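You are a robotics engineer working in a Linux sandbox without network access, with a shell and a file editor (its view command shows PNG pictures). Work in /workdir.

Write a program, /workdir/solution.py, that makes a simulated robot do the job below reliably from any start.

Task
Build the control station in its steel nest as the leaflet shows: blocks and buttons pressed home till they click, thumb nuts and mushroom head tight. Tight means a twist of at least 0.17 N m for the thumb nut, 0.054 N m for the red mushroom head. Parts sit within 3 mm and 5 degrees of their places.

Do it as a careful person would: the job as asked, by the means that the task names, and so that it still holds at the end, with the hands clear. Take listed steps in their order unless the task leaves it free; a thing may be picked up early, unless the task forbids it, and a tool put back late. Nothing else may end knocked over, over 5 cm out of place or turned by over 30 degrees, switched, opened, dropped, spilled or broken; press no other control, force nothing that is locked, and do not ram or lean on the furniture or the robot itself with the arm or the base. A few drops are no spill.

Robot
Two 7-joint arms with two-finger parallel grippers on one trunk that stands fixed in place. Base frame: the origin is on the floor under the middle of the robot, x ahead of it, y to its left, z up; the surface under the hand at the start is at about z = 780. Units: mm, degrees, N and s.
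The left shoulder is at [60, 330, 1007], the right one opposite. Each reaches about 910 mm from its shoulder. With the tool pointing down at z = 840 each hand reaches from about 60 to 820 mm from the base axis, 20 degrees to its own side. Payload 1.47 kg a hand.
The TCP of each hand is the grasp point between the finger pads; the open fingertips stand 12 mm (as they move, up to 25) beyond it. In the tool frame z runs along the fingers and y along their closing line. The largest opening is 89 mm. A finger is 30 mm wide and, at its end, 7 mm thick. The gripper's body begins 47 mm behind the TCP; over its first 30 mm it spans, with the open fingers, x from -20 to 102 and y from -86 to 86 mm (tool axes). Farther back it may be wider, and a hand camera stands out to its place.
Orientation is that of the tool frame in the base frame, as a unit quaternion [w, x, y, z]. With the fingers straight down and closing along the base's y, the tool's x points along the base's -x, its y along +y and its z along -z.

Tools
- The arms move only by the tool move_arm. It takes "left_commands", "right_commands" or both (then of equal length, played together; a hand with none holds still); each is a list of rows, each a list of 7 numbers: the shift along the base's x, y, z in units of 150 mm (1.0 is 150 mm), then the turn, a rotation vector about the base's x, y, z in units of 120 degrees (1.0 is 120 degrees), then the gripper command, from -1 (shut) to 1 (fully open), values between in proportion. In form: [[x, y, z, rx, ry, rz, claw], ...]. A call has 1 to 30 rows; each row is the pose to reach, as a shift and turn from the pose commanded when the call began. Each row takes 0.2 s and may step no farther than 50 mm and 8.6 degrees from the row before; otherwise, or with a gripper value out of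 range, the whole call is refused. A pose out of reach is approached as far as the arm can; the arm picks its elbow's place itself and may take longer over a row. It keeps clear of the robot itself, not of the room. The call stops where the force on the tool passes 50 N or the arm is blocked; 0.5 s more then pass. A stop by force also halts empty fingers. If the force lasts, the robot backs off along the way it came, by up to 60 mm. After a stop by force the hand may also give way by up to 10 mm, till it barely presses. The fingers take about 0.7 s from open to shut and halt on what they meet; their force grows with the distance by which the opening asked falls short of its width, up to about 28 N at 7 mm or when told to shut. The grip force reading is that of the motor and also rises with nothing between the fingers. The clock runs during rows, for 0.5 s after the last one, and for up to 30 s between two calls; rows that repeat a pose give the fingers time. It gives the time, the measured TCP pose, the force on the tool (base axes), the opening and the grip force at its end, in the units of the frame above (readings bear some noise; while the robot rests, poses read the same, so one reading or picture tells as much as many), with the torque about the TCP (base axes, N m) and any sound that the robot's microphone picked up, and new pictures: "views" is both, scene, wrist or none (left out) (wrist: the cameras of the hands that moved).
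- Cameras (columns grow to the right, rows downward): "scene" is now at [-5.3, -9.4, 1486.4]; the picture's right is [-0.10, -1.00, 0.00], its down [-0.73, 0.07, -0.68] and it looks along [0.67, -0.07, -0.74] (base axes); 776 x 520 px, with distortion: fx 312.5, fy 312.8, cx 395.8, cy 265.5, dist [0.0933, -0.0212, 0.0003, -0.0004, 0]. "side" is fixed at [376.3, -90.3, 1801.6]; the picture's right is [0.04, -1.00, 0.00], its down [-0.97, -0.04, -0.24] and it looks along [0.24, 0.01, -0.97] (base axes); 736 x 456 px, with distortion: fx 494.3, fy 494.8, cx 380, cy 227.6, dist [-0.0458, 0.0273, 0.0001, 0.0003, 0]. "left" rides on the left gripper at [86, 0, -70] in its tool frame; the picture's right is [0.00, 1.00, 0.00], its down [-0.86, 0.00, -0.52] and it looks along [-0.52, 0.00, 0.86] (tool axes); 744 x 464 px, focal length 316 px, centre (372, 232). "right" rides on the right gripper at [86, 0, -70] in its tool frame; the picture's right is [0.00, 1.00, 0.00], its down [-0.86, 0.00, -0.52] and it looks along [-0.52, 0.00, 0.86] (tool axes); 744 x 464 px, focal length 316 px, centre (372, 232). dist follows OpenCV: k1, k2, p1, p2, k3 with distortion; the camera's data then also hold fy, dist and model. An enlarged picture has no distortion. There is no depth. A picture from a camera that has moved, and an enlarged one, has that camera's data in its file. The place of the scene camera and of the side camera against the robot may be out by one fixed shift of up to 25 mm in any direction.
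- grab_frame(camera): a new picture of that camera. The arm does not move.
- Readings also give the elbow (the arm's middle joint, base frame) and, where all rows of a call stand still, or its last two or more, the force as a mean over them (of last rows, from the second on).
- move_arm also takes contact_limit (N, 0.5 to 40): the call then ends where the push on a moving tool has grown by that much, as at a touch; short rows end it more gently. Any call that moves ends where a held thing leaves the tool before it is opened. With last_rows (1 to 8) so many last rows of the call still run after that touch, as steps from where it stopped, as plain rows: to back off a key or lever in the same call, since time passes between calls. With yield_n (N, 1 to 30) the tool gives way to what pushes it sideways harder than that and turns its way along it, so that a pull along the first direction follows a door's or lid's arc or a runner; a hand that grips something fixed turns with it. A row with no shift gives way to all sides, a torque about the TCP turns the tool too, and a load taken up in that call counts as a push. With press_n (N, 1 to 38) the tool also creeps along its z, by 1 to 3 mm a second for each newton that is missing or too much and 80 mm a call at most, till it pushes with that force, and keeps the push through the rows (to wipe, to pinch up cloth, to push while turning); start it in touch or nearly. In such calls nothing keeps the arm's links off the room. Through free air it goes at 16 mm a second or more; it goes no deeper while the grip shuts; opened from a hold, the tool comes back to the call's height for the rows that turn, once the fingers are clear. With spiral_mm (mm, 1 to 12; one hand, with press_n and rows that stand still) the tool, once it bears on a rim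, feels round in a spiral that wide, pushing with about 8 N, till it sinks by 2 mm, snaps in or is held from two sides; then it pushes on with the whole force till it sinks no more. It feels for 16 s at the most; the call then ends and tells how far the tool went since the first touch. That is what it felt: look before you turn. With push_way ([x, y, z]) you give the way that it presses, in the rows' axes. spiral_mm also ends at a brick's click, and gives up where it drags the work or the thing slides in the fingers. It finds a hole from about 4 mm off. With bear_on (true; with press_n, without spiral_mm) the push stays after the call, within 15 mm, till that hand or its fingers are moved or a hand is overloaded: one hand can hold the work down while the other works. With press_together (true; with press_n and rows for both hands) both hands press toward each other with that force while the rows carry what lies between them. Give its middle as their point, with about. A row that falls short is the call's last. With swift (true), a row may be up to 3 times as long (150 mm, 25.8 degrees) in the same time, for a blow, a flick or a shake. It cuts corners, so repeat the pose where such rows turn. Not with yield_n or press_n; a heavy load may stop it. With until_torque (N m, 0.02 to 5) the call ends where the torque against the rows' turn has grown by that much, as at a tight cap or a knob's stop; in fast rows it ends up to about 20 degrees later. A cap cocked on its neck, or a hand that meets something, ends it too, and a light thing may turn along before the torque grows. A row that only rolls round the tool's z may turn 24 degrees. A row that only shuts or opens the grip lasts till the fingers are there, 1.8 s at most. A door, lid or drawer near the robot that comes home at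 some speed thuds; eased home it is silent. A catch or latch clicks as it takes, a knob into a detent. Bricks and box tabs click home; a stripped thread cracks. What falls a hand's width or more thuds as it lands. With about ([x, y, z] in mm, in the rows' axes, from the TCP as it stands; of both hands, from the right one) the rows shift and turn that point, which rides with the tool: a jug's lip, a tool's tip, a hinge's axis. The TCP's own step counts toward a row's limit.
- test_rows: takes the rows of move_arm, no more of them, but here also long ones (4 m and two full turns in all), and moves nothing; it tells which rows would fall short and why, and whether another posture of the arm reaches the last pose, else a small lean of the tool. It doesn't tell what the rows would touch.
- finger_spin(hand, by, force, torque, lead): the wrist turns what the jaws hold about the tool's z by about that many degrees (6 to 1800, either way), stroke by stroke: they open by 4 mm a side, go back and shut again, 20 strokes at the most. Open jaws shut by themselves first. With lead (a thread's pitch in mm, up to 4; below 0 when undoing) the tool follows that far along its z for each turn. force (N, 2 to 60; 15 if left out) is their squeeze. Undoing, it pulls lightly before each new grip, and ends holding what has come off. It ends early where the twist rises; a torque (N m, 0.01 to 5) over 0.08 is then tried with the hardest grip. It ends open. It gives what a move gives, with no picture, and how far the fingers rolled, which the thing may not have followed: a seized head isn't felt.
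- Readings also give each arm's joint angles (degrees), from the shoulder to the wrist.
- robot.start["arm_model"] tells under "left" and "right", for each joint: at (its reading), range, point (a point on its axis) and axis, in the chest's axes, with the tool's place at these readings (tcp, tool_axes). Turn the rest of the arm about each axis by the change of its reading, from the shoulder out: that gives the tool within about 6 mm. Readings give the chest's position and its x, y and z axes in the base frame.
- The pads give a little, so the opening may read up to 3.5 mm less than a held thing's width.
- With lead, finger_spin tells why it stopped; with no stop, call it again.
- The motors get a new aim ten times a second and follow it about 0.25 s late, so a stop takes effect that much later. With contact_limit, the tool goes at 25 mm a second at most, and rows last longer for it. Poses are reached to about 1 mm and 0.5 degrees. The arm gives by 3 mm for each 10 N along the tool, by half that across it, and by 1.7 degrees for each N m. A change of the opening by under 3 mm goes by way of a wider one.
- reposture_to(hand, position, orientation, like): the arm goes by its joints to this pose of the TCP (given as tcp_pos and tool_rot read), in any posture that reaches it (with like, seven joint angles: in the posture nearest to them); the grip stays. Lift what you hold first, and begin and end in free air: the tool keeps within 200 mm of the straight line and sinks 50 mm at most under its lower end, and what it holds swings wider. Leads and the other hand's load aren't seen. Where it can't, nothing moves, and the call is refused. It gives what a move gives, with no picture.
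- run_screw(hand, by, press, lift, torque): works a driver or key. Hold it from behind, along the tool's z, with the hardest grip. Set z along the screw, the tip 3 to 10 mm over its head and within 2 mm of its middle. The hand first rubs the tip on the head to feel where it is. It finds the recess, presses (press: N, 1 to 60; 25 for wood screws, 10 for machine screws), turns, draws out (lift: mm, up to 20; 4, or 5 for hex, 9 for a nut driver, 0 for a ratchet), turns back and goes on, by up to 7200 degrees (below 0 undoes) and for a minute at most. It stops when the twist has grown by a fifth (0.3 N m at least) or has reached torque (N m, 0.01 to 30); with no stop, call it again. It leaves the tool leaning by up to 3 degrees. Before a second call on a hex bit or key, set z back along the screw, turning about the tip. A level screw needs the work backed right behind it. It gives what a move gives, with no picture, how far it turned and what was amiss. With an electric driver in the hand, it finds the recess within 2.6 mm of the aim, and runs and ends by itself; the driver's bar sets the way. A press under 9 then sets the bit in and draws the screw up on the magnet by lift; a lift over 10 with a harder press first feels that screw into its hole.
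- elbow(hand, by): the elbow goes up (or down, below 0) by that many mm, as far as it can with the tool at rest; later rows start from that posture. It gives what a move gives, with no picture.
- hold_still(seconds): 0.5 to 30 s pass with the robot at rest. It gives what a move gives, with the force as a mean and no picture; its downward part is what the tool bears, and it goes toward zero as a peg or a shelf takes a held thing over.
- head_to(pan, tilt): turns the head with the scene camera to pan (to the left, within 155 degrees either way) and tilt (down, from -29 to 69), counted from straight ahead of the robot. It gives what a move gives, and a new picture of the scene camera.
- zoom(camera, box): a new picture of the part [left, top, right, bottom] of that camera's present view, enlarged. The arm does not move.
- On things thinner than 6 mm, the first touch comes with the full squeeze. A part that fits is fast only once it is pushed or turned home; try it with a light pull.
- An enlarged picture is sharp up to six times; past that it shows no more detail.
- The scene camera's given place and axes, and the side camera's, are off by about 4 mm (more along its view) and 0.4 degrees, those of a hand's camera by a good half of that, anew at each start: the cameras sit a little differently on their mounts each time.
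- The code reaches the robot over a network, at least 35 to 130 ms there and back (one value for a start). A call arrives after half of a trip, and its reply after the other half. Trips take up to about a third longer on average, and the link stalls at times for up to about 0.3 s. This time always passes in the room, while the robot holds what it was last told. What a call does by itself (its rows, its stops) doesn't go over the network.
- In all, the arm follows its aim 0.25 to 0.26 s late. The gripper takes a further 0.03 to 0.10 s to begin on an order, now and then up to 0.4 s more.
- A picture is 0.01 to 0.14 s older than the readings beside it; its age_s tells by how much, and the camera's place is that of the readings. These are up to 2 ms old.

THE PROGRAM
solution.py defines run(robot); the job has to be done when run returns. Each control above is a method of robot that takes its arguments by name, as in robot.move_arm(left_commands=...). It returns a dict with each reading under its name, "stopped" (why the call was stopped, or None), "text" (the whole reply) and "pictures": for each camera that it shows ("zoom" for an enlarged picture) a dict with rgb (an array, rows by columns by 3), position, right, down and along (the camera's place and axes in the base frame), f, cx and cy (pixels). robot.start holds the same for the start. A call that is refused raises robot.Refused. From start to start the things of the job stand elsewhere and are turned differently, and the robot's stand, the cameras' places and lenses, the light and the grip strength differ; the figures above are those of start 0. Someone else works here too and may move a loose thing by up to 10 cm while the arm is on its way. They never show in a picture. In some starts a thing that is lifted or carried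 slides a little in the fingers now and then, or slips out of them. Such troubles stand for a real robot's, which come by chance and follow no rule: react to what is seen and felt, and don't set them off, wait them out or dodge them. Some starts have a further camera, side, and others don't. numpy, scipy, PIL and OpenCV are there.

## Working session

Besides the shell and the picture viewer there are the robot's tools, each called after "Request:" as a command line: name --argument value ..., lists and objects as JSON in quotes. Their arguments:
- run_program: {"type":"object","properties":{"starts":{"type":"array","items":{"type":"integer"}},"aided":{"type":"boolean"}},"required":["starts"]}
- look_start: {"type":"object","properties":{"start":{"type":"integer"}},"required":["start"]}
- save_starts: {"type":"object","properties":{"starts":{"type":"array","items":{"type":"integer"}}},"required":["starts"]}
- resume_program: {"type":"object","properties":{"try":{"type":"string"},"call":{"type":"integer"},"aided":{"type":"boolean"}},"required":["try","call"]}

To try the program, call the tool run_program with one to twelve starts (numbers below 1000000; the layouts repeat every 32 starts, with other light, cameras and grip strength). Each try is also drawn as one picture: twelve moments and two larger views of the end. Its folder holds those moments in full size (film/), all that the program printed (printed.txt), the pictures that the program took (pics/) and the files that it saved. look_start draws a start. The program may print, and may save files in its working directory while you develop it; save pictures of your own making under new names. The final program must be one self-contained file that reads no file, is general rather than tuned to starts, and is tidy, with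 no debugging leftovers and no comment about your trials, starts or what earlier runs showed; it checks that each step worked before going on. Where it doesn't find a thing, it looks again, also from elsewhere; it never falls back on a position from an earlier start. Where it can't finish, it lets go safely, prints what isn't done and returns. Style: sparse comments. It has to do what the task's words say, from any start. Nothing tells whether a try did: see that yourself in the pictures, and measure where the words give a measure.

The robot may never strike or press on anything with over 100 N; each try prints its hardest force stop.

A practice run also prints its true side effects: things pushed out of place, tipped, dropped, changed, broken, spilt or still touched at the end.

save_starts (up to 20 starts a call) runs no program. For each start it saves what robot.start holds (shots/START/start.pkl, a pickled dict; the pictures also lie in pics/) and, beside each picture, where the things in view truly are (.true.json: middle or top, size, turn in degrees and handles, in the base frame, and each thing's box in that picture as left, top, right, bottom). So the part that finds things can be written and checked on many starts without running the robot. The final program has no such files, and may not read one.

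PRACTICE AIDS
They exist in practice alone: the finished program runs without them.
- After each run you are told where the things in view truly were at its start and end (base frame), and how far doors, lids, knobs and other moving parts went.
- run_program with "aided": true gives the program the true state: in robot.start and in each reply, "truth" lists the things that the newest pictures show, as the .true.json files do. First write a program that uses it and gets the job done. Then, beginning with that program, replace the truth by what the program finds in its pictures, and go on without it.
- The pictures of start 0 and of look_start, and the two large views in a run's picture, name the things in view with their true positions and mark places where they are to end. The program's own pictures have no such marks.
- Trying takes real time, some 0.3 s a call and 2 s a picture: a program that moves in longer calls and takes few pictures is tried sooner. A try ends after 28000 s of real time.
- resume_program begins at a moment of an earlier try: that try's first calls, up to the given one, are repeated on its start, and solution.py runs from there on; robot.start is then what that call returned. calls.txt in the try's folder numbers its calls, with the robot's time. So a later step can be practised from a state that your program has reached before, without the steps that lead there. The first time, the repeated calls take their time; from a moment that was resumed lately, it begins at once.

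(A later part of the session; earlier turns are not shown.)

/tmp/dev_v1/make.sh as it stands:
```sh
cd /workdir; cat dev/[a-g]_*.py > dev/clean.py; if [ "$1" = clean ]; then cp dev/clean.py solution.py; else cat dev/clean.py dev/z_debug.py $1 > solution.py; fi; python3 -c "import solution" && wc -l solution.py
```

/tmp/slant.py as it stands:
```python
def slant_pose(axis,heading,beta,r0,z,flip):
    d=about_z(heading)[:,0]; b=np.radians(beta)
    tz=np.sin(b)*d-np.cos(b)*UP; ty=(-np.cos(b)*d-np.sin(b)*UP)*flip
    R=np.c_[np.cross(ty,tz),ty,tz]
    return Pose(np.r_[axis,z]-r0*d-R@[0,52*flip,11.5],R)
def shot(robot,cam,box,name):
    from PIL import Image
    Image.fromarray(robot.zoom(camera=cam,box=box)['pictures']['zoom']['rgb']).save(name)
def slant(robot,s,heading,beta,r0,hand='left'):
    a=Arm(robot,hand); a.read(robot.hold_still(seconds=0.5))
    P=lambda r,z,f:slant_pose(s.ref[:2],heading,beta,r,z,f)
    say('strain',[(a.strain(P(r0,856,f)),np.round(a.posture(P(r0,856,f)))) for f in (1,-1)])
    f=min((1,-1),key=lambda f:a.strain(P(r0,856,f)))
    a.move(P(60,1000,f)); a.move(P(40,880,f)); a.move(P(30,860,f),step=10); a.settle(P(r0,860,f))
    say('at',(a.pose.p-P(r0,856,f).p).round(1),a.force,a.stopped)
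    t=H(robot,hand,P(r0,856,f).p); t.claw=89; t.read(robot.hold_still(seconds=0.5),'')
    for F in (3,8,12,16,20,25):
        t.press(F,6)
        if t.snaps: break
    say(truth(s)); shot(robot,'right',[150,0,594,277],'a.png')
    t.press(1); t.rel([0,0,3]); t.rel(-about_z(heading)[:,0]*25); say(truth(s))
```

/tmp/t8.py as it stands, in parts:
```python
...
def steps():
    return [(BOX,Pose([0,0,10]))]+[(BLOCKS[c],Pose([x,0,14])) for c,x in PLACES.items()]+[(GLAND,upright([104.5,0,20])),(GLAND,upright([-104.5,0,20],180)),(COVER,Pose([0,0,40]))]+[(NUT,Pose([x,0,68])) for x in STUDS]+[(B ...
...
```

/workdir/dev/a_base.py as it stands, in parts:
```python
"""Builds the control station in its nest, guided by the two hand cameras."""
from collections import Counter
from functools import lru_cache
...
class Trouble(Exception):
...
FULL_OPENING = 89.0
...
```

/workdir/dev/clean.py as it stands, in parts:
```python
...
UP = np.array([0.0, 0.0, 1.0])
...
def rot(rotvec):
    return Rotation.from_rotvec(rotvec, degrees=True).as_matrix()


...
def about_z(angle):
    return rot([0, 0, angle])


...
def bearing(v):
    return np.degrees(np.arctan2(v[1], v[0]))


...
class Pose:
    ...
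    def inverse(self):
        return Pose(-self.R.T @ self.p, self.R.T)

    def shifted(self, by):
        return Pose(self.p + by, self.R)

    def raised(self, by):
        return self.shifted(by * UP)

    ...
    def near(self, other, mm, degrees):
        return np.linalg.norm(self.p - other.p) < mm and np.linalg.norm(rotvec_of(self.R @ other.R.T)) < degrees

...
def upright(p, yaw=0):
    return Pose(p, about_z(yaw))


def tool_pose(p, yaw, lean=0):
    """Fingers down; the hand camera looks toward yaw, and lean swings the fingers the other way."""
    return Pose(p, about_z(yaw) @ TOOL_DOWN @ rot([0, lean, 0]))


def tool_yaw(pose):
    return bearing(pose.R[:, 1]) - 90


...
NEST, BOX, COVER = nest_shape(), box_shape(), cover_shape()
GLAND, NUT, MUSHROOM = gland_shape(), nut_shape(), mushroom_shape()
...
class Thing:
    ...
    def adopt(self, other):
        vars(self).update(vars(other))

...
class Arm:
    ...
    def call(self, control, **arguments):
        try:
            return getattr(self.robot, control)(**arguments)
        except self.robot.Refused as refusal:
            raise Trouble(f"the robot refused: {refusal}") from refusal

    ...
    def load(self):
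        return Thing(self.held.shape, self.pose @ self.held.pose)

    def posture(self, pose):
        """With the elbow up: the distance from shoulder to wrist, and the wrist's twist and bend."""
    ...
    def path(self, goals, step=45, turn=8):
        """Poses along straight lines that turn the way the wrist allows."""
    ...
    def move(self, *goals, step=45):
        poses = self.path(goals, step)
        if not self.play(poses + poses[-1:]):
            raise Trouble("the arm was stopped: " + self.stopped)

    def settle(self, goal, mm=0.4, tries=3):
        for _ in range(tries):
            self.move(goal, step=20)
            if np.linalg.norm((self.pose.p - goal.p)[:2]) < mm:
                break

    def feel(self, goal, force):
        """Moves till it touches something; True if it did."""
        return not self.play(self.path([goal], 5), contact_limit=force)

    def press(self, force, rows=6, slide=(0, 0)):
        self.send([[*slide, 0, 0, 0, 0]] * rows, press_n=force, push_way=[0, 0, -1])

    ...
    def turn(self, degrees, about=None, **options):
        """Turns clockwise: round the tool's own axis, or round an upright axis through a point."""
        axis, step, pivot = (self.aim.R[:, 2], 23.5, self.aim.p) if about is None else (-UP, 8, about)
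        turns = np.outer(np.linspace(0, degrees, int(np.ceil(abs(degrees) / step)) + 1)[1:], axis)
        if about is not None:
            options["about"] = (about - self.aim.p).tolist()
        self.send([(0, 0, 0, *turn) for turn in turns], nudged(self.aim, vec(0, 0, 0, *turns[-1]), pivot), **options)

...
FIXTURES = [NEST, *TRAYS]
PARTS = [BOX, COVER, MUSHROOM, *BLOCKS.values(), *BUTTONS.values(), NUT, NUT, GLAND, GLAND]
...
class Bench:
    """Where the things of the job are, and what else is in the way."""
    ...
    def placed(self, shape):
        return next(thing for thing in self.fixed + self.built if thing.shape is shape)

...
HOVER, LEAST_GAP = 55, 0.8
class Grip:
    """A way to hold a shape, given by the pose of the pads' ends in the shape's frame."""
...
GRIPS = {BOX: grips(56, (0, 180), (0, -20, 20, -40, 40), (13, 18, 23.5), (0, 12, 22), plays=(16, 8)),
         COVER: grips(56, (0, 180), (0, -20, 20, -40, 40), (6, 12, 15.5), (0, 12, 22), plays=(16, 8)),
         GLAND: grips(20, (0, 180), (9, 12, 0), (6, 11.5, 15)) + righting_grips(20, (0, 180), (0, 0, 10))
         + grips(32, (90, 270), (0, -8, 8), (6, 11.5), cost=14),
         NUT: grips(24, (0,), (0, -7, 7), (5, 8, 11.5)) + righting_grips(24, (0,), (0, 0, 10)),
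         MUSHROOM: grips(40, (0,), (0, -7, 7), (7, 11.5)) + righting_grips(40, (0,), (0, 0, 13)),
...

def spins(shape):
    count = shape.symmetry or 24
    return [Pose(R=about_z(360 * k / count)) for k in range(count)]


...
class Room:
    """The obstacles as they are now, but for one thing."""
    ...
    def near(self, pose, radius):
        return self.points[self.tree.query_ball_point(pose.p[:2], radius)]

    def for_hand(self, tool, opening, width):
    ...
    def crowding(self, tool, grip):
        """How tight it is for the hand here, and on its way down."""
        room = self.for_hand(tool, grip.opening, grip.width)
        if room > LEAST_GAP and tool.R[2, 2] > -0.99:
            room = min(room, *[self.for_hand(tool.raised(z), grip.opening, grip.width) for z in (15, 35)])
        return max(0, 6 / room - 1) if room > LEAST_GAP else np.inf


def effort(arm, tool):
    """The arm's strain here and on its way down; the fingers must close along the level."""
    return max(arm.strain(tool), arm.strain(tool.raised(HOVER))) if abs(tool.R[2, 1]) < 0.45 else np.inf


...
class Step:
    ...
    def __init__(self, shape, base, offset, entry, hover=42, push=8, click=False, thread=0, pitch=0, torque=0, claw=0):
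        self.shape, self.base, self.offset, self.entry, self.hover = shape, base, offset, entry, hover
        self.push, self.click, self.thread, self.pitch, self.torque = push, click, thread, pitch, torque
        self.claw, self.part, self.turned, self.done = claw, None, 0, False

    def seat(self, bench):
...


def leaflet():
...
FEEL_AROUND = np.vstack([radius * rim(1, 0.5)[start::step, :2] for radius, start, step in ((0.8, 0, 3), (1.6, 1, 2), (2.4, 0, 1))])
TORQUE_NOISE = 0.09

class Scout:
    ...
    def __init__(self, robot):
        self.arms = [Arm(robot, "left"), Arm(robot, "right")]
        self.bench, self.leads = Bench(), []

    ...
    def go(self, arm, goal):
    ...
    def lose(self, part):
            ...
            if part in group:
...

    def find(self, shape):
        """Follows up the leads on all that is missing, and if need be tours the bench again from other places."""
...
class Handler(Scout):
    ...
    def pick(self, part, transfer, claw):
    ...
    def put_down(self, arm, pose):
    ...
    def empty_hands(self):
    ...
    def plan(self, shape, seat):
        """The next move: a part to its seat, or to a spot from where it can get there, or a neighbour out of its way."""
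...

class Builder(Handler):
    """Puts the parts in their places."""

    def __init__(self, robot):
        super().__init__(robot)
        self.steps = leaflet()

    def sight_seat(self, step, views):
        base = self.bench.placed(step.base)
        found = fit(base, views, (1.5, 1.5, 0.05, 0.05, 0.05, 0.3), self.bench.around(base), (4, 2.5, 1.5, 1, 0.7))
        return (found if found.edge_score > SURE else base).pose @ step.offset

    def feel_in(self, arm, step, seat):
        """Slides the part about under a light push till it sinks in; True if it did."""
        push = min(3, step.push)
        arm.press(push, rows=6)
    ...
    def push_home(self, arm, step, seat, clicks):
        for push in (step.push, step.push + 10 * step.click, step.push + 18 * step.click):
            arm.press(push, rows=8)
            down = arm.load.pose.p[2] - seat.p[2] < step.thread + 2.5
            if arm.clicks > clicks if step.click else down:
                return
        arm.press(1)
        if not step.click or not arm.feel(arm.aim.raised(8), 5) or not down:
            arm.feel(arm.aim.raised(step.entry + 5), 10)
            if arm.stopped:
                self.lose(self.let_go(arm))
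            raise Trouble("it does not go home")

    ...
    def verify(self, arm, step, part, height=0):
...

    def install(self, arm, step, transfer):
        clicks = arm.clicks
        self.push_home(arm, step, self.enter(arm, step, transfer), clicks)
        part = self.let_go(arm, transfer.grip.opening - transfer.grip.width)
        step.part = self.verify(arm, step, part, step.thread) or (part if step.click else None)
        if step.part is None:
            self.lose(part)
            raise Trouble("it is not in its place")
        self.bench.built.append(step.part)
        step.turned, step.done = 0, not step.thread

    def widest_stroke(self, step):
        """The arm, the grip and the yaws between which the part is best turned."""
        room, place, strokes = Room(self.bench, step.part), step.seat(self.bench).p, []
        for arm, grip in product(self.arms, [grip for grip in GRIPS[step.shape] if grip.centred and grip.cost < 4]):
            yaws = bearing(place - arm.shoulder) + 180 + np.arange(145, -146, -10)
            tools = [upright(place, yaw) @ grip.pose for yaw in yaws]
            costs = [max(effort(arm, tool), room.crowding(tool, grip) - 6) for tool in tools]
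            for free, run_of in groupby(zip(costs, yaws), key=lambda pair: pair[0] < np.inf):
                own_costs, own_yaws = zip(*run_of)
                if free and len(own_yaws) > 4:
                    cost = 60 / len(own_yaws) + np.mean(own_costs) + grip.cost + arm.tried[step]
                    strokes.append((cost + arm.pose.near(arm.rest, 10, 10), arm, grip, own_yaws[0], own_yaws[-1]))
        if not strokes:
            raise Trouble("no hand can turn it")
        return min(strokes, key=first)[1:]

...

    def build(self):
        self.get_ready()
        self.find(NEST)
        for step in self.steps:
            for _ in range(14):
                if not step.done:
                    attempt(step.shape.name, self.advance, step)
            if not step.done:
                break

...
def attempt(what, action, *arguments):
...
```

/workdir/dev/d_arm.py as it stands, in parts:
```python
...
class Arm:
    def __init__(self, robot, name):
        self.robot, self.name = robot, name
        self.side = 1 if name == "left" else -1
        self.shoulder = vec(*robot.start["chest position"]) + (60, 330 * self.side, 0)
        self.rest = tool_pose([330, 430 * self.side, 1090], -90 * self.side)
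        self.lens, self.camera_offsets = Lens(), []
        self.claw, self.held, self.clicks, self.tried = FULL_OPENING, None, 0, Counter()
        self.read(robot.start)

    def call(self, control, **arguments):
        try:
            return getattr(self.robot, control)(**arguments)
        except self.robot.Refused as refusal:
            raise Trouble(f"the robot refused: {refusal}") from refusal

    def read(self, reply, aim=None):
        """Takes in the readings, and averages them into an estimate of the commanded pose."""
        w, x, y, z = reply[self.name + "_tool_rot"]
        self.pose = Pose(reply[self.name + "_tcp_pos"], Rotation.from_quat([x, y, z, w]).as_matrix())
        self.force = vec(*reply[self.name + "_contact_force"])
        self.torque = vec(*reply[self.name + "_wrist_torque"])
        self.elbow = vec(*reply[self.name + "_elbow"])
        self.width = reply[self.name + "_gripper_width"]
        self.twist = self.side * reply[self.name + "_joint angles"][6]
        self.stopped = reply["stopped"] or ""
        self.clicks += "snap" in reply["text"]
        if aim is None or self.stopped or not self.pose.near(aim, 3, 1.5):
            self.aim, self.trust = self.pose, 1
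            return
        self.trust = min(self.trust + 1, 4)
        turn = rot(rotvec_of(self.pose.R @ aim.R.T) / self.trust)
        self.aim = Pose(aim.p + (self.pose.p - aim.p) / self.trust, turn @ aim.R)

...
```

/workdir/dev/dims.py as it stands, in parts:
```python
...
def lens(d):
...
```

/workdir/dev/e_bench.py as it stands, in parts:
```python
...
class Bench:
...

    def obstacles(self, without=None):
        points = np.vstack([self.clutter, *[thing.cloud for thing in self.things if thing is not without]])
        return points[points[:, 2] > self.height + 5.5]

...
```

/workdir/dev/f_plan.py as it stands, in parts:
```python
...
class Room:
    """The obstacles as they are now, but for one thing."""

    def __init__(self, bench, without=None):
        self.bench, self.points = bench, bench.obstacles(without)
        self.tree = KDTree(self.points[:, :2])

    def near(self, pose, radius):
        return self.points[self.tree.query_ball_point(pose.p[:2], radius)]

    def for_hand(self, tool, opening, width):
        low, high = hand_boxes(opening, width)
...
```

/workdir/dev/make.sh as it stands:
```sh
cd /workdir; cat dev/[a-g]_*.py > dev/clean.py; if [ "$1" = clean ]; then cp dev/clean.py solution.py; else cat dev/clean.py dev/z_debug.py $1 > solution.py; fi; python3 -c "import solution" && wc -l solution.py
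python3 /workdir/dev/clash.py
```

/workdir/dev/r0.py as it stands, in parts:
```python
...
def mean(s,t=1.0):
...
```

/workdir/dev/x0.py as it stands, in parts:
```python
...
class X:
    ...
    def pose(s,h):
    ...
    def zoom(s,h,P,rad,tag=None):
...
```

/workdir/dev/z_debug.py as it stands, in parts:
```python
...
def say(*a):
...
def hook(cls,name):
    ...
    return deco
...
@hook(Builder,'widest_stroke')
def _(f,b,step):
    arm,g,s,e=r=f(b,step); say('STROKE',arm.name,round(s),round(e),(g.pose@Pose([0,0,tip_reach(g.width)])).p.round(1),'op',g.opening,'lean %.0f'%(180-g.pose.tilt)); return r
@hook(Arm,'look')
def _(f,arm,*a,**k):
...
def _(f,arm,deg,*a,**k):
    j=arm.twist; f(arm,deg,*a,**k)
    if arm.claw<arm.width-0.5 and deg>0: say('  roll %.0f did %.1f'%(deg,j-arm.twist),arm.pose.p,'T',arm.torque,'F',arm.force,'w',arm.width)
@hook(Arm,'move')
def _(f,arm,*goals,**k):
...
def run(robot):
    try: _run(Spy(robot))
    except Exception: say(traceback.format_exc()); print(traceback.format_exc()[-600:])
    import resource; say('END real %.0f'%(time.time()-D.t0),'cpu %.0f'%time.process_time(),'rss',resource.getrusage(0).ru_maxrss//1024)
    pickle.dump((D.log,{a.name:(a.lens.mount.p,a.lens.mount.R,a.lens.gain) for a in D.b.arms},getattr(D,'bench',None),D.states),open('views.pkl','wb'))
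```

```bash
cd /workdir; cp -r dev dev_033; python3 - <<'E'
import re
def sub(path, a, b, n=1):
    s=open(path).read(); assert s.count(a)>=1, (path,a); open(path,'w').write(s.replace(a,b) if n==0 else s.replace(a,b,n))
sub('dev/a_base.py','from collections import Counter','import re\nfrom collections import Counter')
sub('dev/d_arm.py','''    def __init__(self, robot, name):
        self.robot, self.name = robot, name''','''    def __init__(self, robot, name, sounds):
        self.robot, self.name, self.sounds = robot, name, sounds''')
sub('dev/d_arm.py','self.claw, self.held, self.clicks, self.tried = FULL_OPENING, None, 0, Counter()','self.claw, self.held, self.tried = FULL_OPENING, None, Counter()')
sub('dev/d_arm.py','''            return getattr(self.robot, control)(**arguments)
        except self.robot.Refused as refusal:
            raise Trouble(f"the robot refused: {refusal}") from refusal
''','''            reply = getattr(self.robot, control)(**arguments)
        except self.robot.Refused as refusal:
            raise Trouble(f"the robot refused: {refusal}") from refusal
        self.sounds += re.findall(r"\\b(?:snap|pop)\\b", " ".join(re.findall("heard:.*", reply["text"])))
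        return reply
''')
sub('dev/d_arm.py','''        self.clicks += "snap" in reply["text"]
''','')
sub('dev/e_bench.py','''    def obstacles(self, without=None):
        points = np.vstack([self.clutter, *[thing.cloud for thing in self.things if thing is not without]])''','''    def obstacles(self, without):
        points = np.vstack([self.clutter, *[thing.cloud for thing in self.things if thing not in without]])''')
sub('dev/f_plan.py','''    """The obstacles as they are now, but for one thing."""

    def __init__(self, bench, without=None):''','''    """The obstacles as they are now, but for the things at hand."""

    def __init__(self, bench, *without):''')
E
grep -n "class Thing" -A45 dev/c_vision.py dev/b_shapes.py | head -80; grep -n "MUSHROOM\|BUTTONS\|^STUDS\|^PLACES" -A3 dev/b_shapes.py | head -60; grep -rh "heard" runs/0[23]*/log.txt | sed 's/.*heard/heard/' | sort | uniq -c
```

```text
dev/c_vision.py:39:class Thing:
dev/c_vision.py-40-    def __init__(self, shape, pose):
dev/c_vision.py-41-        self.shape, self.pose = shape, pose
dev/c_vision.py-42-        self.score, self.edge_score, self.views, self.level = 0.0, 0.0, [], True
dev/c_vision.py-43-
dev/c_vision.py-44-    @property
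dev/c_vision.py-45-    def middle(self):
dev/c_vision.py-46-        return self.pose(self.shape.middle)
dev/c_vision.py-47-
dev/c_vision.py-48-    @property
dev/c_vision.py-49-    def cloud(self):
dev/c_vision.py-50-        return self.pose(self.shape.cloud)
dev/c_vision.py-51-
dev/c_vision.py-52-    def adopt(self, other):
dev/c_vision.py-53-        vars(self).update(vars(other))
dev/c_vision.py-54-
dev/c_vision.py-55-    def hides(self, points, eye):
dev/c_vision.py-56-        hidden = np.linalg.norm(np.cross(unit(points - eye), self.middle - eye), axis=1) < self.shape.radius
dev/c_vision.py-57-        if hidden.any():
dev/c_vision.py-58-            inverse = self.pose.inverse()
dev/c_vision.py-59-            hidden[hidden] = self.shape.hides(inverse(points[hidden]), inverse(eye))
dev/c_vision.py-60-        return hidden
dev/c_vision.py-61-
dev/c_vision.py-62-    def meets(self, other):
dev/c_vision.py-63-        """Whether the two cannot both be where they are taken to be."""
dev/c_vision.py-64-        if not other.shape.large:
dev/c_vision.py-65-            return np.linalg.norm(self.middle - other.middle) < 16
dev/c_vision.py-66-        return other.shape.hides(other.pose.inverse()(self.cloud), None).mean() > 0.25
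dev/c_vision.py-67-
dev/c_vision.py-68-    def covers(self, points, margin=0):
dev/c_vision.py-69-        """Which points lie over or under it."""
dev/c_vision.py-70-        hull = cv2.convexHull(self.cloud[:, :2].astype(np.float32), clockwise=False)[:, 0]
dev/c_vision.py-71-        side = unit(np.roll(hull, -1, axis=0) - hull)
dev/c_vision.py-72-        inward = np.c_[-side[:, 1], side[:, 0]]
dev/c_vision.py-73-        return (np.asarray(points)[..., :2] @ inward.T - (hull * inward).sum(1)).min(-1) > -margin
dev/c_vision.py-74-
dev/c_vision.py-75-
dev/c_vision.py-76-class Lens:
dev/c_vision.py-77-    """What has been learnt of a hand camera: its error on the mount and its colour balance."""
dev/c_vision.py-78-
dev/c_vision.py-79-    def __init__(self):
dev/c_vision.py-80-        self.mount, self.gain = Pose(), np.ones(3)
dev/c_vision.py-81-
dev/c_vision.py-82-
dev/c_vision.py-83-class View:
dev/c_vision.py-84-    """A hand camera's picture; offsets tell how its given place has differed from the tool's readings."""
135:PLACES = {GREEN: -42, BLUE: 0, RED: 42}
136-BLOCK_LENGTHS = {GREEN: 27, BLUE: 22, RED: 32}
137:STUDS = (-80, 80)
138-ON_SIDE, ON_END, OTHER_END, ON_HEAD = (90, 0, 0), (0, 90, 0), (0, -90, 0), (180, 0, 0)
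139-
140-
--
266:GLAND, NUT, MUSHROOM = gland_shape(), nut_shape(), mushroom_shape()
267-TRAYS = [tray_shape("housing tray", SLATE), tray_shape("button tray", PALE, ((0, 0), (0, 72), (85, 0)))]
268-BLOCKS = {GREEN: block_shape("green contact block", GREEN),
269-          BLUE: block_shape("blue lamp block", BLUE),
--
271:BUTTONS = {GREEN: button_shape("run button", GREEN, ((10, 21.2), (14.3,), PLAIN, (0, 1)),
272-                               ((21.2, 25.3), (11.3,), GREEN, (0, 1))),
273-           BLUE: button_shape("pilot lens", BLUE, ((10, 20), (14.4,), BLACK, (0,)),
274-                              ((20, 25), (13.1,), BLUE, (0,)), ((25, 29), (13.1, 8.9), BLUE, (0,))),
     12 heard: pop
      1 heard: pop fingers rolled: 60.0 strokes: 1 stopped: it has come off its thread and is still held
      4 heard: pop']
      1 heard: snap
     24 heard: snap']
```

```bash
cd /workdir; python3 - <<'E'
def sub(path, a, b, n=1):
    s=open(path).read(); assert s.count(a)>=1, (path,a); open(path,'w').write(s.replace(a,b) if n==0 else s.replace(a,b,n))
sub('dev/d_arm.py','''re.findall(r"\\b(?:snap|pop)\\b", " ".join(re.findall("heard:.*", reply["text"])))''','''re.findall(r"\\b(?:snap|pop)\\b", reply["text"])''')
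G='dev/g_task.py'
sub(G,'''        self.arms = [Arm(robot, "left"), Arm(robot, "right")]
        self.bench, self.leads = Bench(), []''','''        self.bench, self.leads, self.sounds = Bench(), [], []
        self.arms = [Arm(robot, name, self.sounds) for name in ("left", "right")]''')
sub(G,'''class Builder(Handler):
    """Puts the parts in their places."""

    def __init__(self, robot):
        super().__init__(robot)
        self.steps = leaflet()

''','''class Fitter(Handler):
    """Puts the parts in their places."""

''')
sub(G,'''if arm.clicks > clicks if step.click else down:''','''if self.sounds.count("snap") > clicks if step.click else down:''')
sub(G,'''clicks = arm.clicks
''','''clicks = self.sounds.count("snap")
''')
s=open(G).read()
i=s.index('    def widest_stroke'); j=s.index('    def build(self)')
new='''
class Builder(Fitter):
    """Tightens the threaded parts, and works through the leaflet."""

    def __init__(self, robot):
        super().__init__(robot)
        self.steps = leaflet()

    @property
    def popped(self):
        return self.sounds[-1:] == ["pop"]

    def widest_stroke(self, step, choice):
        """The arm, the grip and the yaws between which the part is best turned."""
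        room, place, strokes = Room(self.bench, step.part), step.seat(self.bench).p, []
        for arm, grip in product(self.arms, [grip for grip in choice if grip.centred and grip.cost < 4]):
            yaws = bearing(place - arm.shoulder) + 180 + np.arange(145, -146, -10)
            tools = [upright(place, yaw) @ grip.pose for yaw in yaws]
            costs = [max(effort(arm, tool), room.crowding(tool, grip) - 6) for tool in tools]
            for free, run_of in groupby(zip(costs, yaws), key=lambda pair: pair[0] < np.inf):
                own_costs, own_yaws = zip(*run_of)
                if free and len(own_yaws) > 4:
                    cost = 60 / len(own_yaws) + np.mean(own_costs) + grip.cost + arm.tried[step]
                    strokes.append((cost + arm.pose.near(arm.rest, 10, 10), arm, grip, own_yaws[0], own_yaws[-1]))
        if not strokes:
            raise Trouble("no hand can turn it")
        _, arm, grip, start, end = min(strokes, key=first)
        place = step.part.pose.p * [1, 1, 0] + place * UP
        about = None if grip.pose.tilt > 179 else place
        arm.claw, tool = grip.opening, upright(place, start) @ grip.pose
        self.go(arm, tool.raised(step.thread + 30))
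        return arm, grip, tool, start - end if about is None else min(start - end, 240), about

    def tighten(self, arm, step, most, about):
        """Turns on in small steps; True as soon as the readings leave no doubt that it is tight."""
        twists = []
        for _ in range(int(most / 2.5)):
            arm.turn(2.5, about)
            twists.append(arm.torque[2])
            if any(np.mean(twists[-n:]) - TORQUE_NOISE / np.sqrt(n) > step.torque for n in range(1, len(twists) + 1)):
                return True
            if len(twists) > 11 and np.mean(twists[-12:]) < 0.3 * step.torque:
                break
        return False

    def check_down(self, arm, step, tight):
        """Looks how far down its thread the part is."""
        down = self.verify(arm, step, step.part)
        if down:
            step.part.adopt(down)
            step.progress = max(step.progress, 0.7)
        elif any(self.verify(arm, step, step.part, height) for height in (step.thread, step.thread / 2)):
            step.progress = min(step.progress, 0.3)
        else:
            self.lose(step.part)
            step.part = None
        if not (down and tight):
            arm.tried[step] += 1
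            raise Trouble("it is not tight")

    def screw_nut(self, step):
        """Turns the nut down its thread stroke by stroke, and the last bit gently."""
        arm, grip, tool, span, about = self.widest_stroke(step, GRIPS[step.shape])
        needed, felt, tight = 360 * step.thread / step.pitch, False, False
        for count in range(int((needed + 1440) / span)):
            arm.settle(tool.raised(max(0, step.thread * (1 - step.progress) - 0.5)), 0.6, 2)
            arm.grip(0)
            if abs(arm.width - grip.width) > 4:
                break
            tight = felt and self.tighten(arm, step, min(100, span), about)
            if tight:
                break
            if not felt:
                if count == 0:
                    arm.press(step.push, rows=4)
                arm.turn(span, about, until_torque=0.62 * step.torque)
            stroke = (tool_yaw(tool) - tool_yaw(arm.pose) + 10) % 360 - 10
            step.progress += stroke / needed
            felt = not felt and step.progress > (0.6 if "torque" in arm.stopped else 1.25)
            arm.grip(grip.opening)
            arm.turn(-max(stroke, 1), about)
        arm.grip(grip.opening)
        self.check_down(arm, step, tight)
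        step.done = True

    def spin_head(self, step):
        """Spins the head down under the shut fingertips, which slip before they can lever the actuator out."""
        arm, _, tool, span, about = self.widest_stroke(step, FINGERTIPS)
        heights, push = [step.thread + 1], step.push
        while len(heights) < 45 and push < 5 and not self.popped:
            arm.settle(tool.raised(heights[-1] + 2.5), 0.6, 2)
            arm.press(push)
            arm.turn(span, about, press_n=push, push_way=[0, 0, -1])
            heights.append(arm.pose.p[2] - tool.p[2])
            arm.move(arm.aim.raised(4))
            if len(heights) > 3 and min(heights[:-2]) - min(heights[-2:]) < 0.3:
                if heights[-1] < 1.2:
                    break
                push += 0.4
            arm.turn(-span, about)
        step.progress = 0.9 if self.popped else 1
        arm.move(arm.aim.raised(25), step=10)

    def nip_head(self, step):
        """Tightens the head with fingers that only just grip it."""
        arm, grip, tool, span, about = self.widest_stroke(step, GRIPS[step.shape])
        tight = False
        for _ in range(6):
            arm.settle(tool, 0.4, 3)
            arm.grip(step.claw - 0.8)
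            arm.turn(min(120, span - 25), about, until_torque=step.torque)
            tight = "torque" in arm.stopped
            if tight:
                arm.turn(25, about)
            arm.grip(grip.opening)
            if tight or self.popped:
                break
        self.check_down(arm, step, tight or self.popped)
        step.done = not self.popped

    def press_collar(self, step):
        """Clicks the actuator home again, with one fingertip on its collar."""
        actuator = self.bench.placed(step.base)
        collar = (step.seat(self.bench) @ step.offset.inverse())([0, 0, COLLAR_TOP + 2])
        room, across, reaches = Room(self.bench, actuator, step.part), self.bench.placed(COVER).pose.yaw + 90, []
        for arm, back, aside, lean in product(self.arms, (0, 180), (0, -15, 15, -30, 30), (72, -72)):
            heading = across + back + aside
            tool, out = slanted_pose(collar, heading, lean), -about_z(heading)[:, 0]
            way = [tool.shifted(distance * out).raised(z) for distance, z in ((50, 70), (50, 0), (11, 0), (11, -20))]
            gaps = [room.for_hand(pose, FULL_OPENING, FULL_OPENING) for pose in way[:3]]
            stretch, twist, bend = arm.posture(way[2])
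            cost = max(map(arm.strain, way)) + abs(aside) / 30 + abs(twist) / 60 + abs(bend - 75) / 40 + 12 / max(min(gaps), 0.1)
            if min(gaps) > LEAST_GAP and 260 < stretch < 580 and cost < np.inf:
                reaches.append((cost + 3 * arm.tried[back, aside, lean], arm, way, (back, aside, lean)))
        if not reaches:
            raise Trouble("no hand can reach the loose actuator")
        _, arm, (above, outside, inside, below), choice = min(reaches, key=first)
        arm.tried[choice] += 1
        arm.claw = FULL_OPENING
        self.go(arm, above)
        try:
            if arm.feel(outside, 4):
                raise Trouble("something is in the way of the hand")
            arm.settle(outside)
            arm.feel(inside, 3)
            for depth in (8, 14, 18, 22, 25):
                if self.popped and arm.force[2] < 20:
                    arm.move(inside.raised(-depth), step=4)
            arm.move(inside.raised(-2), step=4)
        finally:
            arm.move(outside, above, step=10)
        if self.popped:
            raise Trouble("the actuator did not click home again")

    def advance(self, step):
        self.empty_hands()
        if step.shape is MUSHROOM and self.popped:
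            return self.press_collar(step)
        if step.part:
            return (self.screw_nut if step.shape is NUT else self.spin_head if step.progress < 1 else self.nip_head)(step)
        self.find(step.shape)
        part, transfer, direct = self.plan(step.shape, step.seat(self.bench).raised(step.thread))
        transfer.arm.tried[transfer.grip] += 1
        self.pick(part, transfer, step.claw * direct)
        if direct:
            self.install(transfer.arm, step, transfer)
        else:
            self.put_down(transfer.arm, transfer.goal)
        transfer.arm.tried[transfer.grip] -= 1

'''
s=s[:i]+new+s[j:]
s=s.replace('self.claw, self.part, self.turned, self.done','self.claw, self.part, self.progress, self.done').replace('step.turned, step.done = 0, not step.thread','step.progress, step.done = 0, not step.thread')
s=s.replace('TORQUE_NOISE = 0.09','TORQUE_NOISE, COLLAR_TOP = 0.09, 24')
open(G,'w').write(s)
sub('dev/f_plan.py','''

def spins(shape):''','''FINGERTIPS = [Grip(tool_pose([0, 0, MUSHROOM.high[2]], 0, lean), 0, 0, lean / 4) for lean in (0, 12)]


def slanted_pose(point, heading, lean):
    """The open hand on its side, reaching toward heading with its lower fingertip at the point."""
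    side = np.sign(lean)
    return tool_pose(point, heading + 90 * side) @ Pose(R=rot([lean, 0, 0])) @ Pose([0, -52 * side, -11.5])


def spins(shape):''')
E
cat > /tmp/t.py <<'E'
import sys; sys.path.insert(0,'/workdir/dev')
from clean import *
exec(open('/tmp/slant.py').read())
np.set_printoptions(suppress=True,precision=2)
for f in (1,-1):
    a=slant_pose([450,160],30,72,0,858,f)
    for s in (1,-1):
      for t in (1,-1):
        b=tool_pose([450,160,858],30+90*t)@Pose(R=rot([72*s,0,0]))@Pose([0,-52*f,-11.5])
        if a.near(b,1,1): print('flip',f,'lean sign',s,'yaw sign',t)
print(MUSHROOM.high, FINGERTIPS[0].pose.p, FINGERTIPS[0].centred)
E
cat dev/[a-g]_*.py > dev/clean.py; python3 /tmp/t.py
```

```text
flip 1 lean sign 1 yaw sign 1
flip -1 lean sign -1 yaw sign -1
[19.88 19.89 22.  ] [ 0.  0. 47.] True
```

```bash
cd /workdir; python3 - <<'E'
s=open('dev/z_debug.py').read()
s=s.replace('''def _(f,b,step):
    arm,g,s,e=r=f(b,step); say('STROKE',arm.name,round(s),round(e),''','''def _(f,b,step,choice):
    arm,g,s,e,_=r=f(b,step,choice); say('STROKE',arm.name,round(tool_yaw(s)),round(e),''')
s=s.replace('''    if arm.claw<arm.width-0.5 and deg>0: say(''','''    if (arm.claw<arm.width-0.5 or 'press_n' in k) and deg>0: say(''').replace("'T',arm.torque,'F',arm.force,'w',arm.width)\n@hook(Arm,'move')","'T',arm.torque,'F',arm.force,'w',arm.width,k.get('press_n',''))\n@hook(Arm,'move')")
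s=s.replace("@hook(Arm,'look')","""@hook(Builder,'press_collar')
def _(f,b,step):
    say('RECLICK'); f(b,step); say('RECLICKED')
@hook(Arm,'look')""")
open('dev/z_debug.py','w').write(s)
E
cat > dev/mkresume.py <<'E'
import sys,pickle,base64,zlib
run=sys.argv[1]; k=int(sys.argv[2]) if len(sys.argv)>2 else -1
log,mounts,bench,states=pickle.load(open(f'/workdir/runs/{run}/views.pkl','rb'))
st=[s for s in states if s[0]<=k][-1] if k>0 else states[k]
print('state',st[0],st[1],[[t[0] for t in g] for g in st[2][1:]],file=sys.stderr)
blob=base64.b64encode(zlib.compress(pickle.dumps((mounts,bench[1].astype('f4'),bench[2].astype('f4'),bench[3],st)))).decode()
print(f'''
import base64,zlib
BLOB={blob!r}
def restore(b):
    mounts,clutter,bare,height,st=pickle.loads(zlib.decompress(base64.b64decode(BLOB)))
    S={{s.name:s for s in FIXTURES+PARTS}}
    for a in b.arms: p,R,a.lens.gain=mounts[a.name]; a.lens.mount=Pose(p,R); a.claw=a.width
    be=b.bench; be.clutter,be.bare,be.height=clutter.astype(float),bare.astype(float),height
    be.fixed,be.loose,be.built=[[Thing(S[n],Pose(p,R)) for n,p,R in g] for g in st[2]]
    for step,t in zip(b.steps,be.built): step.part,step.done=t,True
    b.sounds.append('snap')
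''')
E
python3 dev/mkresume.py 033_start11 550 > /tmp/res11.py; wc -c /tmp/res11.py
cat > /tmp/x.py <<'E'
def head_on(b):
    step=b.steps[-1]; b.bench.loose.clear(); step.part=Thing(MUSHROOM,step.seat(b.bench).raised(8)); b.bench.built.append(step.part); return step
def _gr(b):
    restore(b); step=head_on(b)
    arm=b.arms[1]; step.part=b.verify(arm,step,step.part,step.thread) or step.part; b.bench.built[-1]=step.part
Builder.get_ready=_gr
E
sh dev/make.sh "/tmp/res11.py /tmp/x.py"; python3 dev/clash.py u
```

```text
67454 /tmp/res11.py
2005 solution.py
twice: ['run']
undefined: set()
twice: ['run']
undefined: set()
unused: {'functools', 'below'}
unused attrs: set()state 526 mushroom head [['mushroom head'], ['box', 'green contact block', 'blue lamp block', 'red contact block', 'gland', 'gland', 'cover', 'thumb nut', 'thumb nut', 'run button', 'pilot lens', 'stop actuator']]
```

Request:
resume_program --try "033_start11" --call 550 --aided true

```text
start 11: the program ran to its end; ended at 1361 s after 213 calls; force stops 0; side effects: none; picture: runs/042_start11/film.png
truly, at the start (base frame, mm): steel nest middle [434.0, 127.0, 789.0], turned 66.0 degrees; station box middle [490.0, 415.0, 817.0], turned -90.0 degrees; cable gland middle [653.0, 407.0, 794.0], turned 2.0 degrees; cable gland middle [743.0, 40.0, 790.0], turned 38.0 degrees; station cover middle [580.0, 415.0, 795.0], turned -90.0 degrees; green contact block middle [509.0, -109.0, 801.0], turned 161.0 degrees; blue lamp block middle [640.0, -90.0, 801.0], turned -68.0 degrees; red contact block middle [659.0, 96.0, 797.0], turned -144.0 degrees; thumb nut middle [601.0, 221.0, 788.0], turned 60.0 degrees; thumb nut middle [648.0, 152.0, 788.0], turned 124.0 degrees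; green run button middle [558.0, -240.0, 797.0], turned 0.0 degrees; blue pilot lens middle [662.0, 36.0, 794.0], turned 76.0 degrees; stop actuator middle [585.0, 59.0, 799.0], turned 76.0 degrees; red mushroom head middle [465.0, -185.0, 795.0], turned 117.0 degrees; button tray middle [558.0, -155.0, 787.0], turned -90.0 degrees; orange wooden block middle [478.0, -375.0, 802.0], turned -8.0 degrees
truly, at the end (base frame, mm): steel nest middle [434.0, 127.0, 789.0], turned 66.0 degrees; station box middle [434.0, 126.0, 823.0], turned 66.0 degrees; cable gland middle [477.0, 222.0, 810.0], turned 66.0 degrees; cable gland middle [392.0, 31.0, 810.0], turned -114.0 degrees; station cover middle [435.0, 127.0, 831.0], turned 66.0 degrees; thumb nut middle [467.0, 199.0, 850.0], turned 28.0 degrees; thumb nut middle [402.0, 53.0, 850.0], turned 82.0 degrees; green run button middle [418.0, 89.0, 845.0], turned 37.0 degrees; blue pilot lens middle [435.0, 127.0, 847.0], turned 21.0 degrees; stop actuator middle [452.0, 165.0, 852.0], turned -154.0 degrees; red mushroom head middle [452.0, 165.0, 873.0], turned -82.0 degrees; yellow wooden block middle [475.0, -444.0, 802.0], turned 3.0 degrees; orange wooden block middle [478.0, -375.0, 802.0], turned -8.0 degrees; white wooden block middle [542.0, -373.0, 802.0], turned 4.0 degrees; green wooden block middle [555.0, -424.0, 802.0], turned -5.0 degrees; block tray middle [556.0, -410.0, 793.0], turned -1.0 degrees
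Not done: mushroom head
```

```bash
cd /workdir; grep -v "settle\|went" runs/042_start11/log.txt | cut -c1-190 | head -120
```

```text
[ 874 c2]   verify #1 mushroom head sc 0.91 [452.1 164.6 867.3] err xy [ 0.1 -0.4] foot -0.7 yaw 0.0 tilt 0.2/0
[ 874 c2]       off seat [0.41 0.11 7.59]
[ 881 c3] STROKE right 17 290 [ 0.  0. 22.] op 0 lean 0
[ 885 c6]   press 1.5 [452.8 163.5 917.9] -> [452.8 164.  914.3] F [-0.9 -0.3  0.2] w 0.0
[ 889 c7]   roll 290 did 271.9 [452.1 163.4 913.5] T [ 0.03 -0.03  0.01] F [-0.1  0.3  0.6] w 0.0 1.5
[ 896 c11]   press 1.5 [452.5 164.9 915.4] -> [452.2 164.9 913.6] F [-1.2  0.1  2.4] w 0.0
[ 900 c12]    > move_arm ['heard: pop']
[ 900 c12]   roll 290 did 271.8 [452.4 165.2 912.6] T [ 0.02 -0.01  0.03] F [1.  0.9 1.6] w 0.0 1.5
[ 906 c16] RECLICK
[ 918 c18]   feel False [0.2 0.3 1.5] F [-0.1 -0.2  0.5]
[ 921 c20]   feel False [ 0.8  0.1 -0.3] F [ 0.  -0.5 -0.1]
[ 923 c22]    > move_arm ['heard: snap']
[ 928 c24] RECLICKED
[ 936 c25] STROKE right 17 290 [ 0.  0. 22.] op 0 lean 0
[ 940 c28]   press 1.5 [452.5 166.  917.4] -> [452.5 166.  913.1] F [0.4 0.3 0. ] w 0.0
[ 944 c29]   roll 290 did 272.2 [452.6 165.8 912.4] T [-0.04 -0.01 -0.02] F [ 0.5 -0.4  0.2] w 0.0 1.5
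[ 952 c34]   press 1.5 [452.6 163.8 914.8] -> [452.5 163.9 912.3] F [-0.3 -0.7  2.7] w 0.0
[ 956 c35]   roll 290 did 272.4 [453.  164.3 911.8] T [ 0.04 -0.02  0.01] F [-0.3  0.3  1.3] w 0.0 1.5
[ 956 c36]   MOVE OFF right [-0.35  0.8  -2.35] [452.75 164.1  916.05] [ 58  35  -8  78   5  68 142]
[ 964 c40]   press 1.5 [452.3 164.8 914.2] -> [452.1 164.6 911.7] F [0.9 0.5 2.1] w 0.0
[ 968 c41]   roll 290 did 272.4 [452.2 164.4 911.2] T [-0.01  0.02 -0.02] F [-0.2 -1.1  2.8] w 0.0 1.5
[ 974 c45]   press 1.5 [452.1 164.6 912.5] -> [452.3 165.  911. ] F [ 0.4 -0.5  1.4] w 0.0
[ 978 c46]   roll 290 did 271.9 [452.6 164.1 910.7] T [ 0.01 -0.04 -0.05] F [1.6 2.2 3.1] w 0.0 1.5
[ 986 c51]   press 1.5 [452.5 164.3 912.3] -> [452.2 164.4 910.6] F [ 0.7 -0.2  3.6] w 0.0
[ 990 c52]   roll 290 did 272.4 [452.5 163.6 910.1] T [-0.02 -0.04  0.02] F [-0.2  0.3  0.9] w 0.0 1.5
[ 998 c57]   press 1.5 [451.9 165.5 911.5] -> [452.9 165.8 910.1] F [ 0.4 -0.5  2.8] w 0.0
[1001 c58]   roll 290 did 272.2 [452.7 165.5 909.5] T [-0.04 -0.01  0.  ] F [-0.1 -0.6  2. ] w 0.0 1.5
[1009 c63]   press 1.5 [451.9 164.2 912.2] -> [452.1 164.3 909.6] F [ 0.3 -0.7  2.7] w 0.0
[1013 c64]   roll 290 did 272.6 [452.3 164.1 909.1] T [-0.01  0.03  0.02] F [-0.6 -0.5 -0.3] w 0.0 1.5
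[1021 c69]   press 1.5 [453.  163.7 911.7] -> [453.1 164.2 908.9] F [-0.2 -0.1  1.1] w 0.0
[1025 c70]   roll 290 did 272.2 [453.  164.3 908.4] T [ 0.01 -0.01 -0.01] F [-1.1  0.4  0. ] w 0.0 1.5
[1032 c74]   press 1.5 [452.6 164.4 911.6] -> [452.8 164.5 908.5] F [-0.9 -0.2  3.5] w 0.0
[1035 c75]   roll 290 did 272.6 [452.8 164.4 908. ] T [-0.06  0.02  0.  ] F [ 0.  -0.3  2.5] w 0.0 1.5
[1043 c80]   press 1.5 [452.9 164.4 909.9] -> [452.9 164.7 907.8] F [-0.8 -0.1  2.3] w 0.0
[1047 c81]   roll 290 did 272.0 [452.9 164.  907.1] T [-0.04  0.02  0.04] F [ 1.  -0.8  3.4] w 0.0 1.5
[1055 c86]   press 1.5 [451.7 164.  909. ] -> [452.1 164.5 907.1] F [0.4 0.4 2.4] w 0.0
[1058 c87]   roll 290 did 272.5 [451.5 164.7 906.8] T [ 0.05  0.04 -0.01] F [0.  1.  2.7] w 0.0 1.5
[1066 c92]   press 1.5 [451.8 163.7 909.1] -> [452.  163.8 906.3] F [-0.5 -0.3  2.6] w 0.0
[1070 c93]   roll 290 did 272.0 [451.6 164.3 906.4] T [ 0.   -0.02 -0.01] F [ 0.2 -0.2  2.1] w 0.0 1.5
[1077 c97]   press 1.5 [452.4 164.4 909. ] -> [452.6 164.6 906.6] F [ 0.1 -0.3  1.6] w 0.0
[1081 c98]   roll 290 did 272.6 [452.7 164.  906.8] T [-0.02  0.    0.01] F [ 1.4 -0.8  2.3] w 0.0 1.5
[1089 c103]   press 1.5 [452.  165.2 909.5] -> [452.2 165.6 906.6] F [-0.2 -0.3  2.2] w 0.0
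[1092 c104]   roll 290 did 272.2 [452.4 165.1 906.6] T [-0.06 -0.02  0.02] F [0.8 0.  2.5] w 0.0 1.5
[1115 c109] STROKE right 17 290 [0. 0. 7.] op 52 lean 0
[1120 c113]    > move_arm ['heard: pop']
[1122 c114]   roll 120 did 112.2 [451.5 164.4 892.5] T [-0.01 -0.01  0.  ] F [1.2 0.3 1. ] w 39.4 
[1124 c117]   verify #2 mushroom head sc 0.76 [451.7 163.7 860. ] err xy [-0.3 -1.3] foot -2.0 yaw 0.0 tilt 0.2/0
[1124 c117]       off seat [ 0.01 -0.76  0.3 ]
[1124 c117] RECLICK
[1132 c119]   feel False [ 0.   0.5 -0.8] F [-1.1 -0.3 -0.6]
[1137 c123]   feel False [-0.3  0.8  0.6] F [-1.1  0.1  0.1]
[1141 c126]    > move_arm ['heard: snap']
[1146 c128] RECLICKED
[1162 c129] STROKE right 17 290 [0. 0. 7.] op 52 lean 0
[1166 c132]    > move_arm ['heard: pop']
[1167 c133]   roll 120 did 112.5 [451.7 162.8 890.9] T [0.02 0.03 0.  ] F [-0.5  0.8  1.2] w 39.4 
[1170 c136]   verify #3 mushroom head sc 0.80 [452.  164.1 860. ] err xy [ 0.  -0.9] foot -2.0 yaw 0.0 tilt 0.2/0
[1170 c136]       off seat [ 0.31 -0.35  0.28]
[1170 c136] RECLICK
[1179 c138]   feel False [ 0.2  0.6 -1. ] F [-0.7 -0.4 -0.6]
[1183 c141]   feel False [ 0.5 -0.2  0.5] F [ 0.4 -1.1  0.9]
[1187 c144]    > move_arm ['heard: snap']
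[1192 c146] RECLICKED
[1210 c148] STROKE right 17 290 [0. 0. 7.] op 52 lean 0
[1212 c150]    > move_arm ['heard: pop']
[1214 c151]   roll 120 did 111.6 [452.2 164.4 891. ] T [ 0.01  0.   -0.02] F [-0.5 -0.4  0.1] w 40.1 
[1216 c154]   verify #4 mushroom head sc 0.89 [451.8 164.  859.9] err xy [-0.2 -1. ] foot -0.2 yaw 0.0 tilt 0.2/0
[1216 c154]       off seat [ 0.09 -0.47  0.17]
[1216 c154] RECLICK
[1225 c156]   feel False [-0.2 -0.1  0.2] F [-0.7 -0.2 -0.3]
[1228 c158]   feel False [-0.4  1.5 -0.3] F [-1.9  0.7  0.7]
[1230 c160]    > move_arm ['heard: snap']
[1235 c162] RECLICKED
[1249 c163] STROKE right 17 290 [0. 0. 7.] op 52 lean 0
[1252 c166]    > move_arm ['heard: pop']
[1254 c167]   roll 120 did 112.0 [452.5 164.3 892.2] T [-0.08  0.01  0.  ] F [-1.1  0.4  1.9] w 39.5 
[1257 c170]   verify #5 mushroom head sc 0.77 [452.  163.7 860. ] err xy [ 0.  -1.2] foot -2.0 yaw 0.0 tilt 0.2/0
[1257 c170]       off seat [ 0.3  -0.7   0.31]
[1257 c170] RECLICK
[1265 c172]   feel False [ 0.1  0.6 -0.9] F [-0.3  0.5 -0.2]
[1270 c176]   feel False [-0.6  0.5 -0. ] F [-1.2  0.7  1. ]
[1274 c179]    > move_arm ['heard: snap']
[1279 c181] RECLICKED
[1296 c182] STROKE right 17 290 [0. 0. 7.] op 52 lean 0
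[1301 c186]    > move_arm ['heard: pop']
[1303 c187]   roll 120 did 112.2 [452.5 163.6 891.5] T [0.03 0.05 0.02] F [-0.9  0.6  0.3] w 40.2 
[1306 c190]   verify #6 mushroom head sc 0.90 [452.1 164.  859.8] err xy [ 0.1 -1. ] foot -0.2 yaw 0.0 tilt 0.2/0
[1306 c190]       off seat [ 0.4  -0.44  0.14]
[1306 c190] RECLICK
[1314 c192]   feel False [-0.6  0.4 -0.2] F [-0.4 -0.6  0.3]
[1319 c196]   feel False [0.4 0.2 0.6] F [-2.2  0.7  1.4]
[1323 c199]    > move_arm ['heard: snap']
[1327 c201] RECLICKED
[1344 c202] STROKE right 17 290 [0. 0. 7.] op 52 lean 0
[1350 c207]    > move_arm ['heard: pop', 'stopped in row 3 (right hand): the torque grew by the amount asked; the commanded pose is now the measured one']
[1350 c207]   roll 120 did 12.7 [452.8 164.8 892.1] T [-0.06 -0.01 -0.01] F [-0.9 -0.3  1.4] w 39.7 
[1351 c208]   roll 25 did 23.9 [452.5 165.  892.1] T [0.03 0.02 0.04] F [0.3 0.3 1.9] w 39.7 
[1353 c211]   verify #7 mushroom head sc 0.77 [452.9 164.8 860. ] err xy [ 0.9 -0.1] foot -2.0 yaw 0.0 tilt 0.2/0
[1353 c211]       off seat [1.17 0.37 0.33]
[1361 c213]   MOVE OFF right [ 2.6  1.1 -0.7] [ 330. -430. 1090.] [-19 -36  -1 129   0  88  70]
[1361 c213] END real 645 cpu 68 rss 115
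```

```bash
cd /workdir; head -3 runs/042_start11/calls.txt | cut -c1-200; wc -l runs/042_start11/calls.txt; sed -n 652,668p runs/042_start11/calls.txt | cut -c1-200
```

```text
1 1.1 s move_arm
2 6.0 s reposture_to
3 7.0 s move_arm
763 runs/042_start11/calls.txt
652 1086.9 s move_arm
653 1088.7 s move_arm
654 1092.3 s move_arm
655 1093.3 s move_arm
656 1094.7 s move_arm
657 1096.3 s move_arm
658 1111.0 s move_arm
659 1115.4 s move_arm
660 1116.6 s move_arm
661 1117.6 s move_arm
662 1118.6 s move_arm
663 1119.8 s move_arm
664 1121.6 s move_arm
665 1122.8 s move_arm
666 1124.2 s move_arm
667 1124.3 s zoom
668 1128.7 s move_arm
```

```bash
cd /workdir; cat > /tmp/common.py <<'E'
def head_down(b):
    step=b.steps[-1]; b.bench.loose.clear(); step.part=Thing(MUSHROOM,step.seat(b.bench)); b.bench.built.append(step.part); step.progress=1; return step
def tr(arm):
    r=arm.robot.zoom(camera=arm.name,box=[100,0,644,339]); T={t['name']:t for t in r['truth']}
    return ' '.join('%s %s z%.0f y%.0f t%s|'%(n[-4:],np.round(T[n]['centre'][:2]).astype(int),T[n]['foot_top_z'][0],T[n]['yaw'],T[n].get('tilt')) for n in ('red mushroom head','stop actuator') if n in T)
def tq(arm,n=6):
    T=[];F=[]
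    for _ in range(n):
        r=arm.call('hold_still',seconds=0.5); T.append(r[arm.name+'_wrist_torque']); F.append(r[arm.name+'_contact_force'])
    return 'Tm %s Fm %s'%(np.mean(T,0).round(3).tolist(),np.mean(F,0).round(1))
def fix(b,step):
    for _ in range(3):
        if b.popped: attempt('fix',b.press_collar,step)
DOWN=[0,0,-1]
E
cat > /tmp/x.py <<'E'
def _build(b):
    restore(b); step=head_down(b)
    for opening,forces in ((0,(8,16,25,35)),(0,(-35,25,-35,25)),(20,(-25,6,12,20)),(20,(-25,20,-25,20))):
        tool=None
        for F in forces:
            if tool is None:
                arm,_,tool,span,about=b.widest_stroke(step,FINGERTIPS); arm.grip(opening); tool=tool@Pose(R=about_z(100))
            arm.settle(tool.raised(2.5),0.4,3)
            arm.press(2,4); arm.press(abs(F),10)
            arm.turn(60*np.sign(F),press_n=abs(F),push_way=DOWN)
            say('TRIAL',opening,F,'popped',b.popped,tq(arm,4),tr(arm))
            arm.press(2,8); arm.move(arm.aim.raised(5)); say('    after',b.popped,tr(arm))
            if b.popped:
                arm.move(arm.aim.raised(25)); fix(b,step); tool=None
        arm.move(arm.aim.raised(25))
Builder.build=_build
E
sh dev/make.sh "/tmp/res11.py /tmp/common.py /tmp/x.py"
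```

```text
2029 solution.py
twice: ['run']
undefined: set()
```

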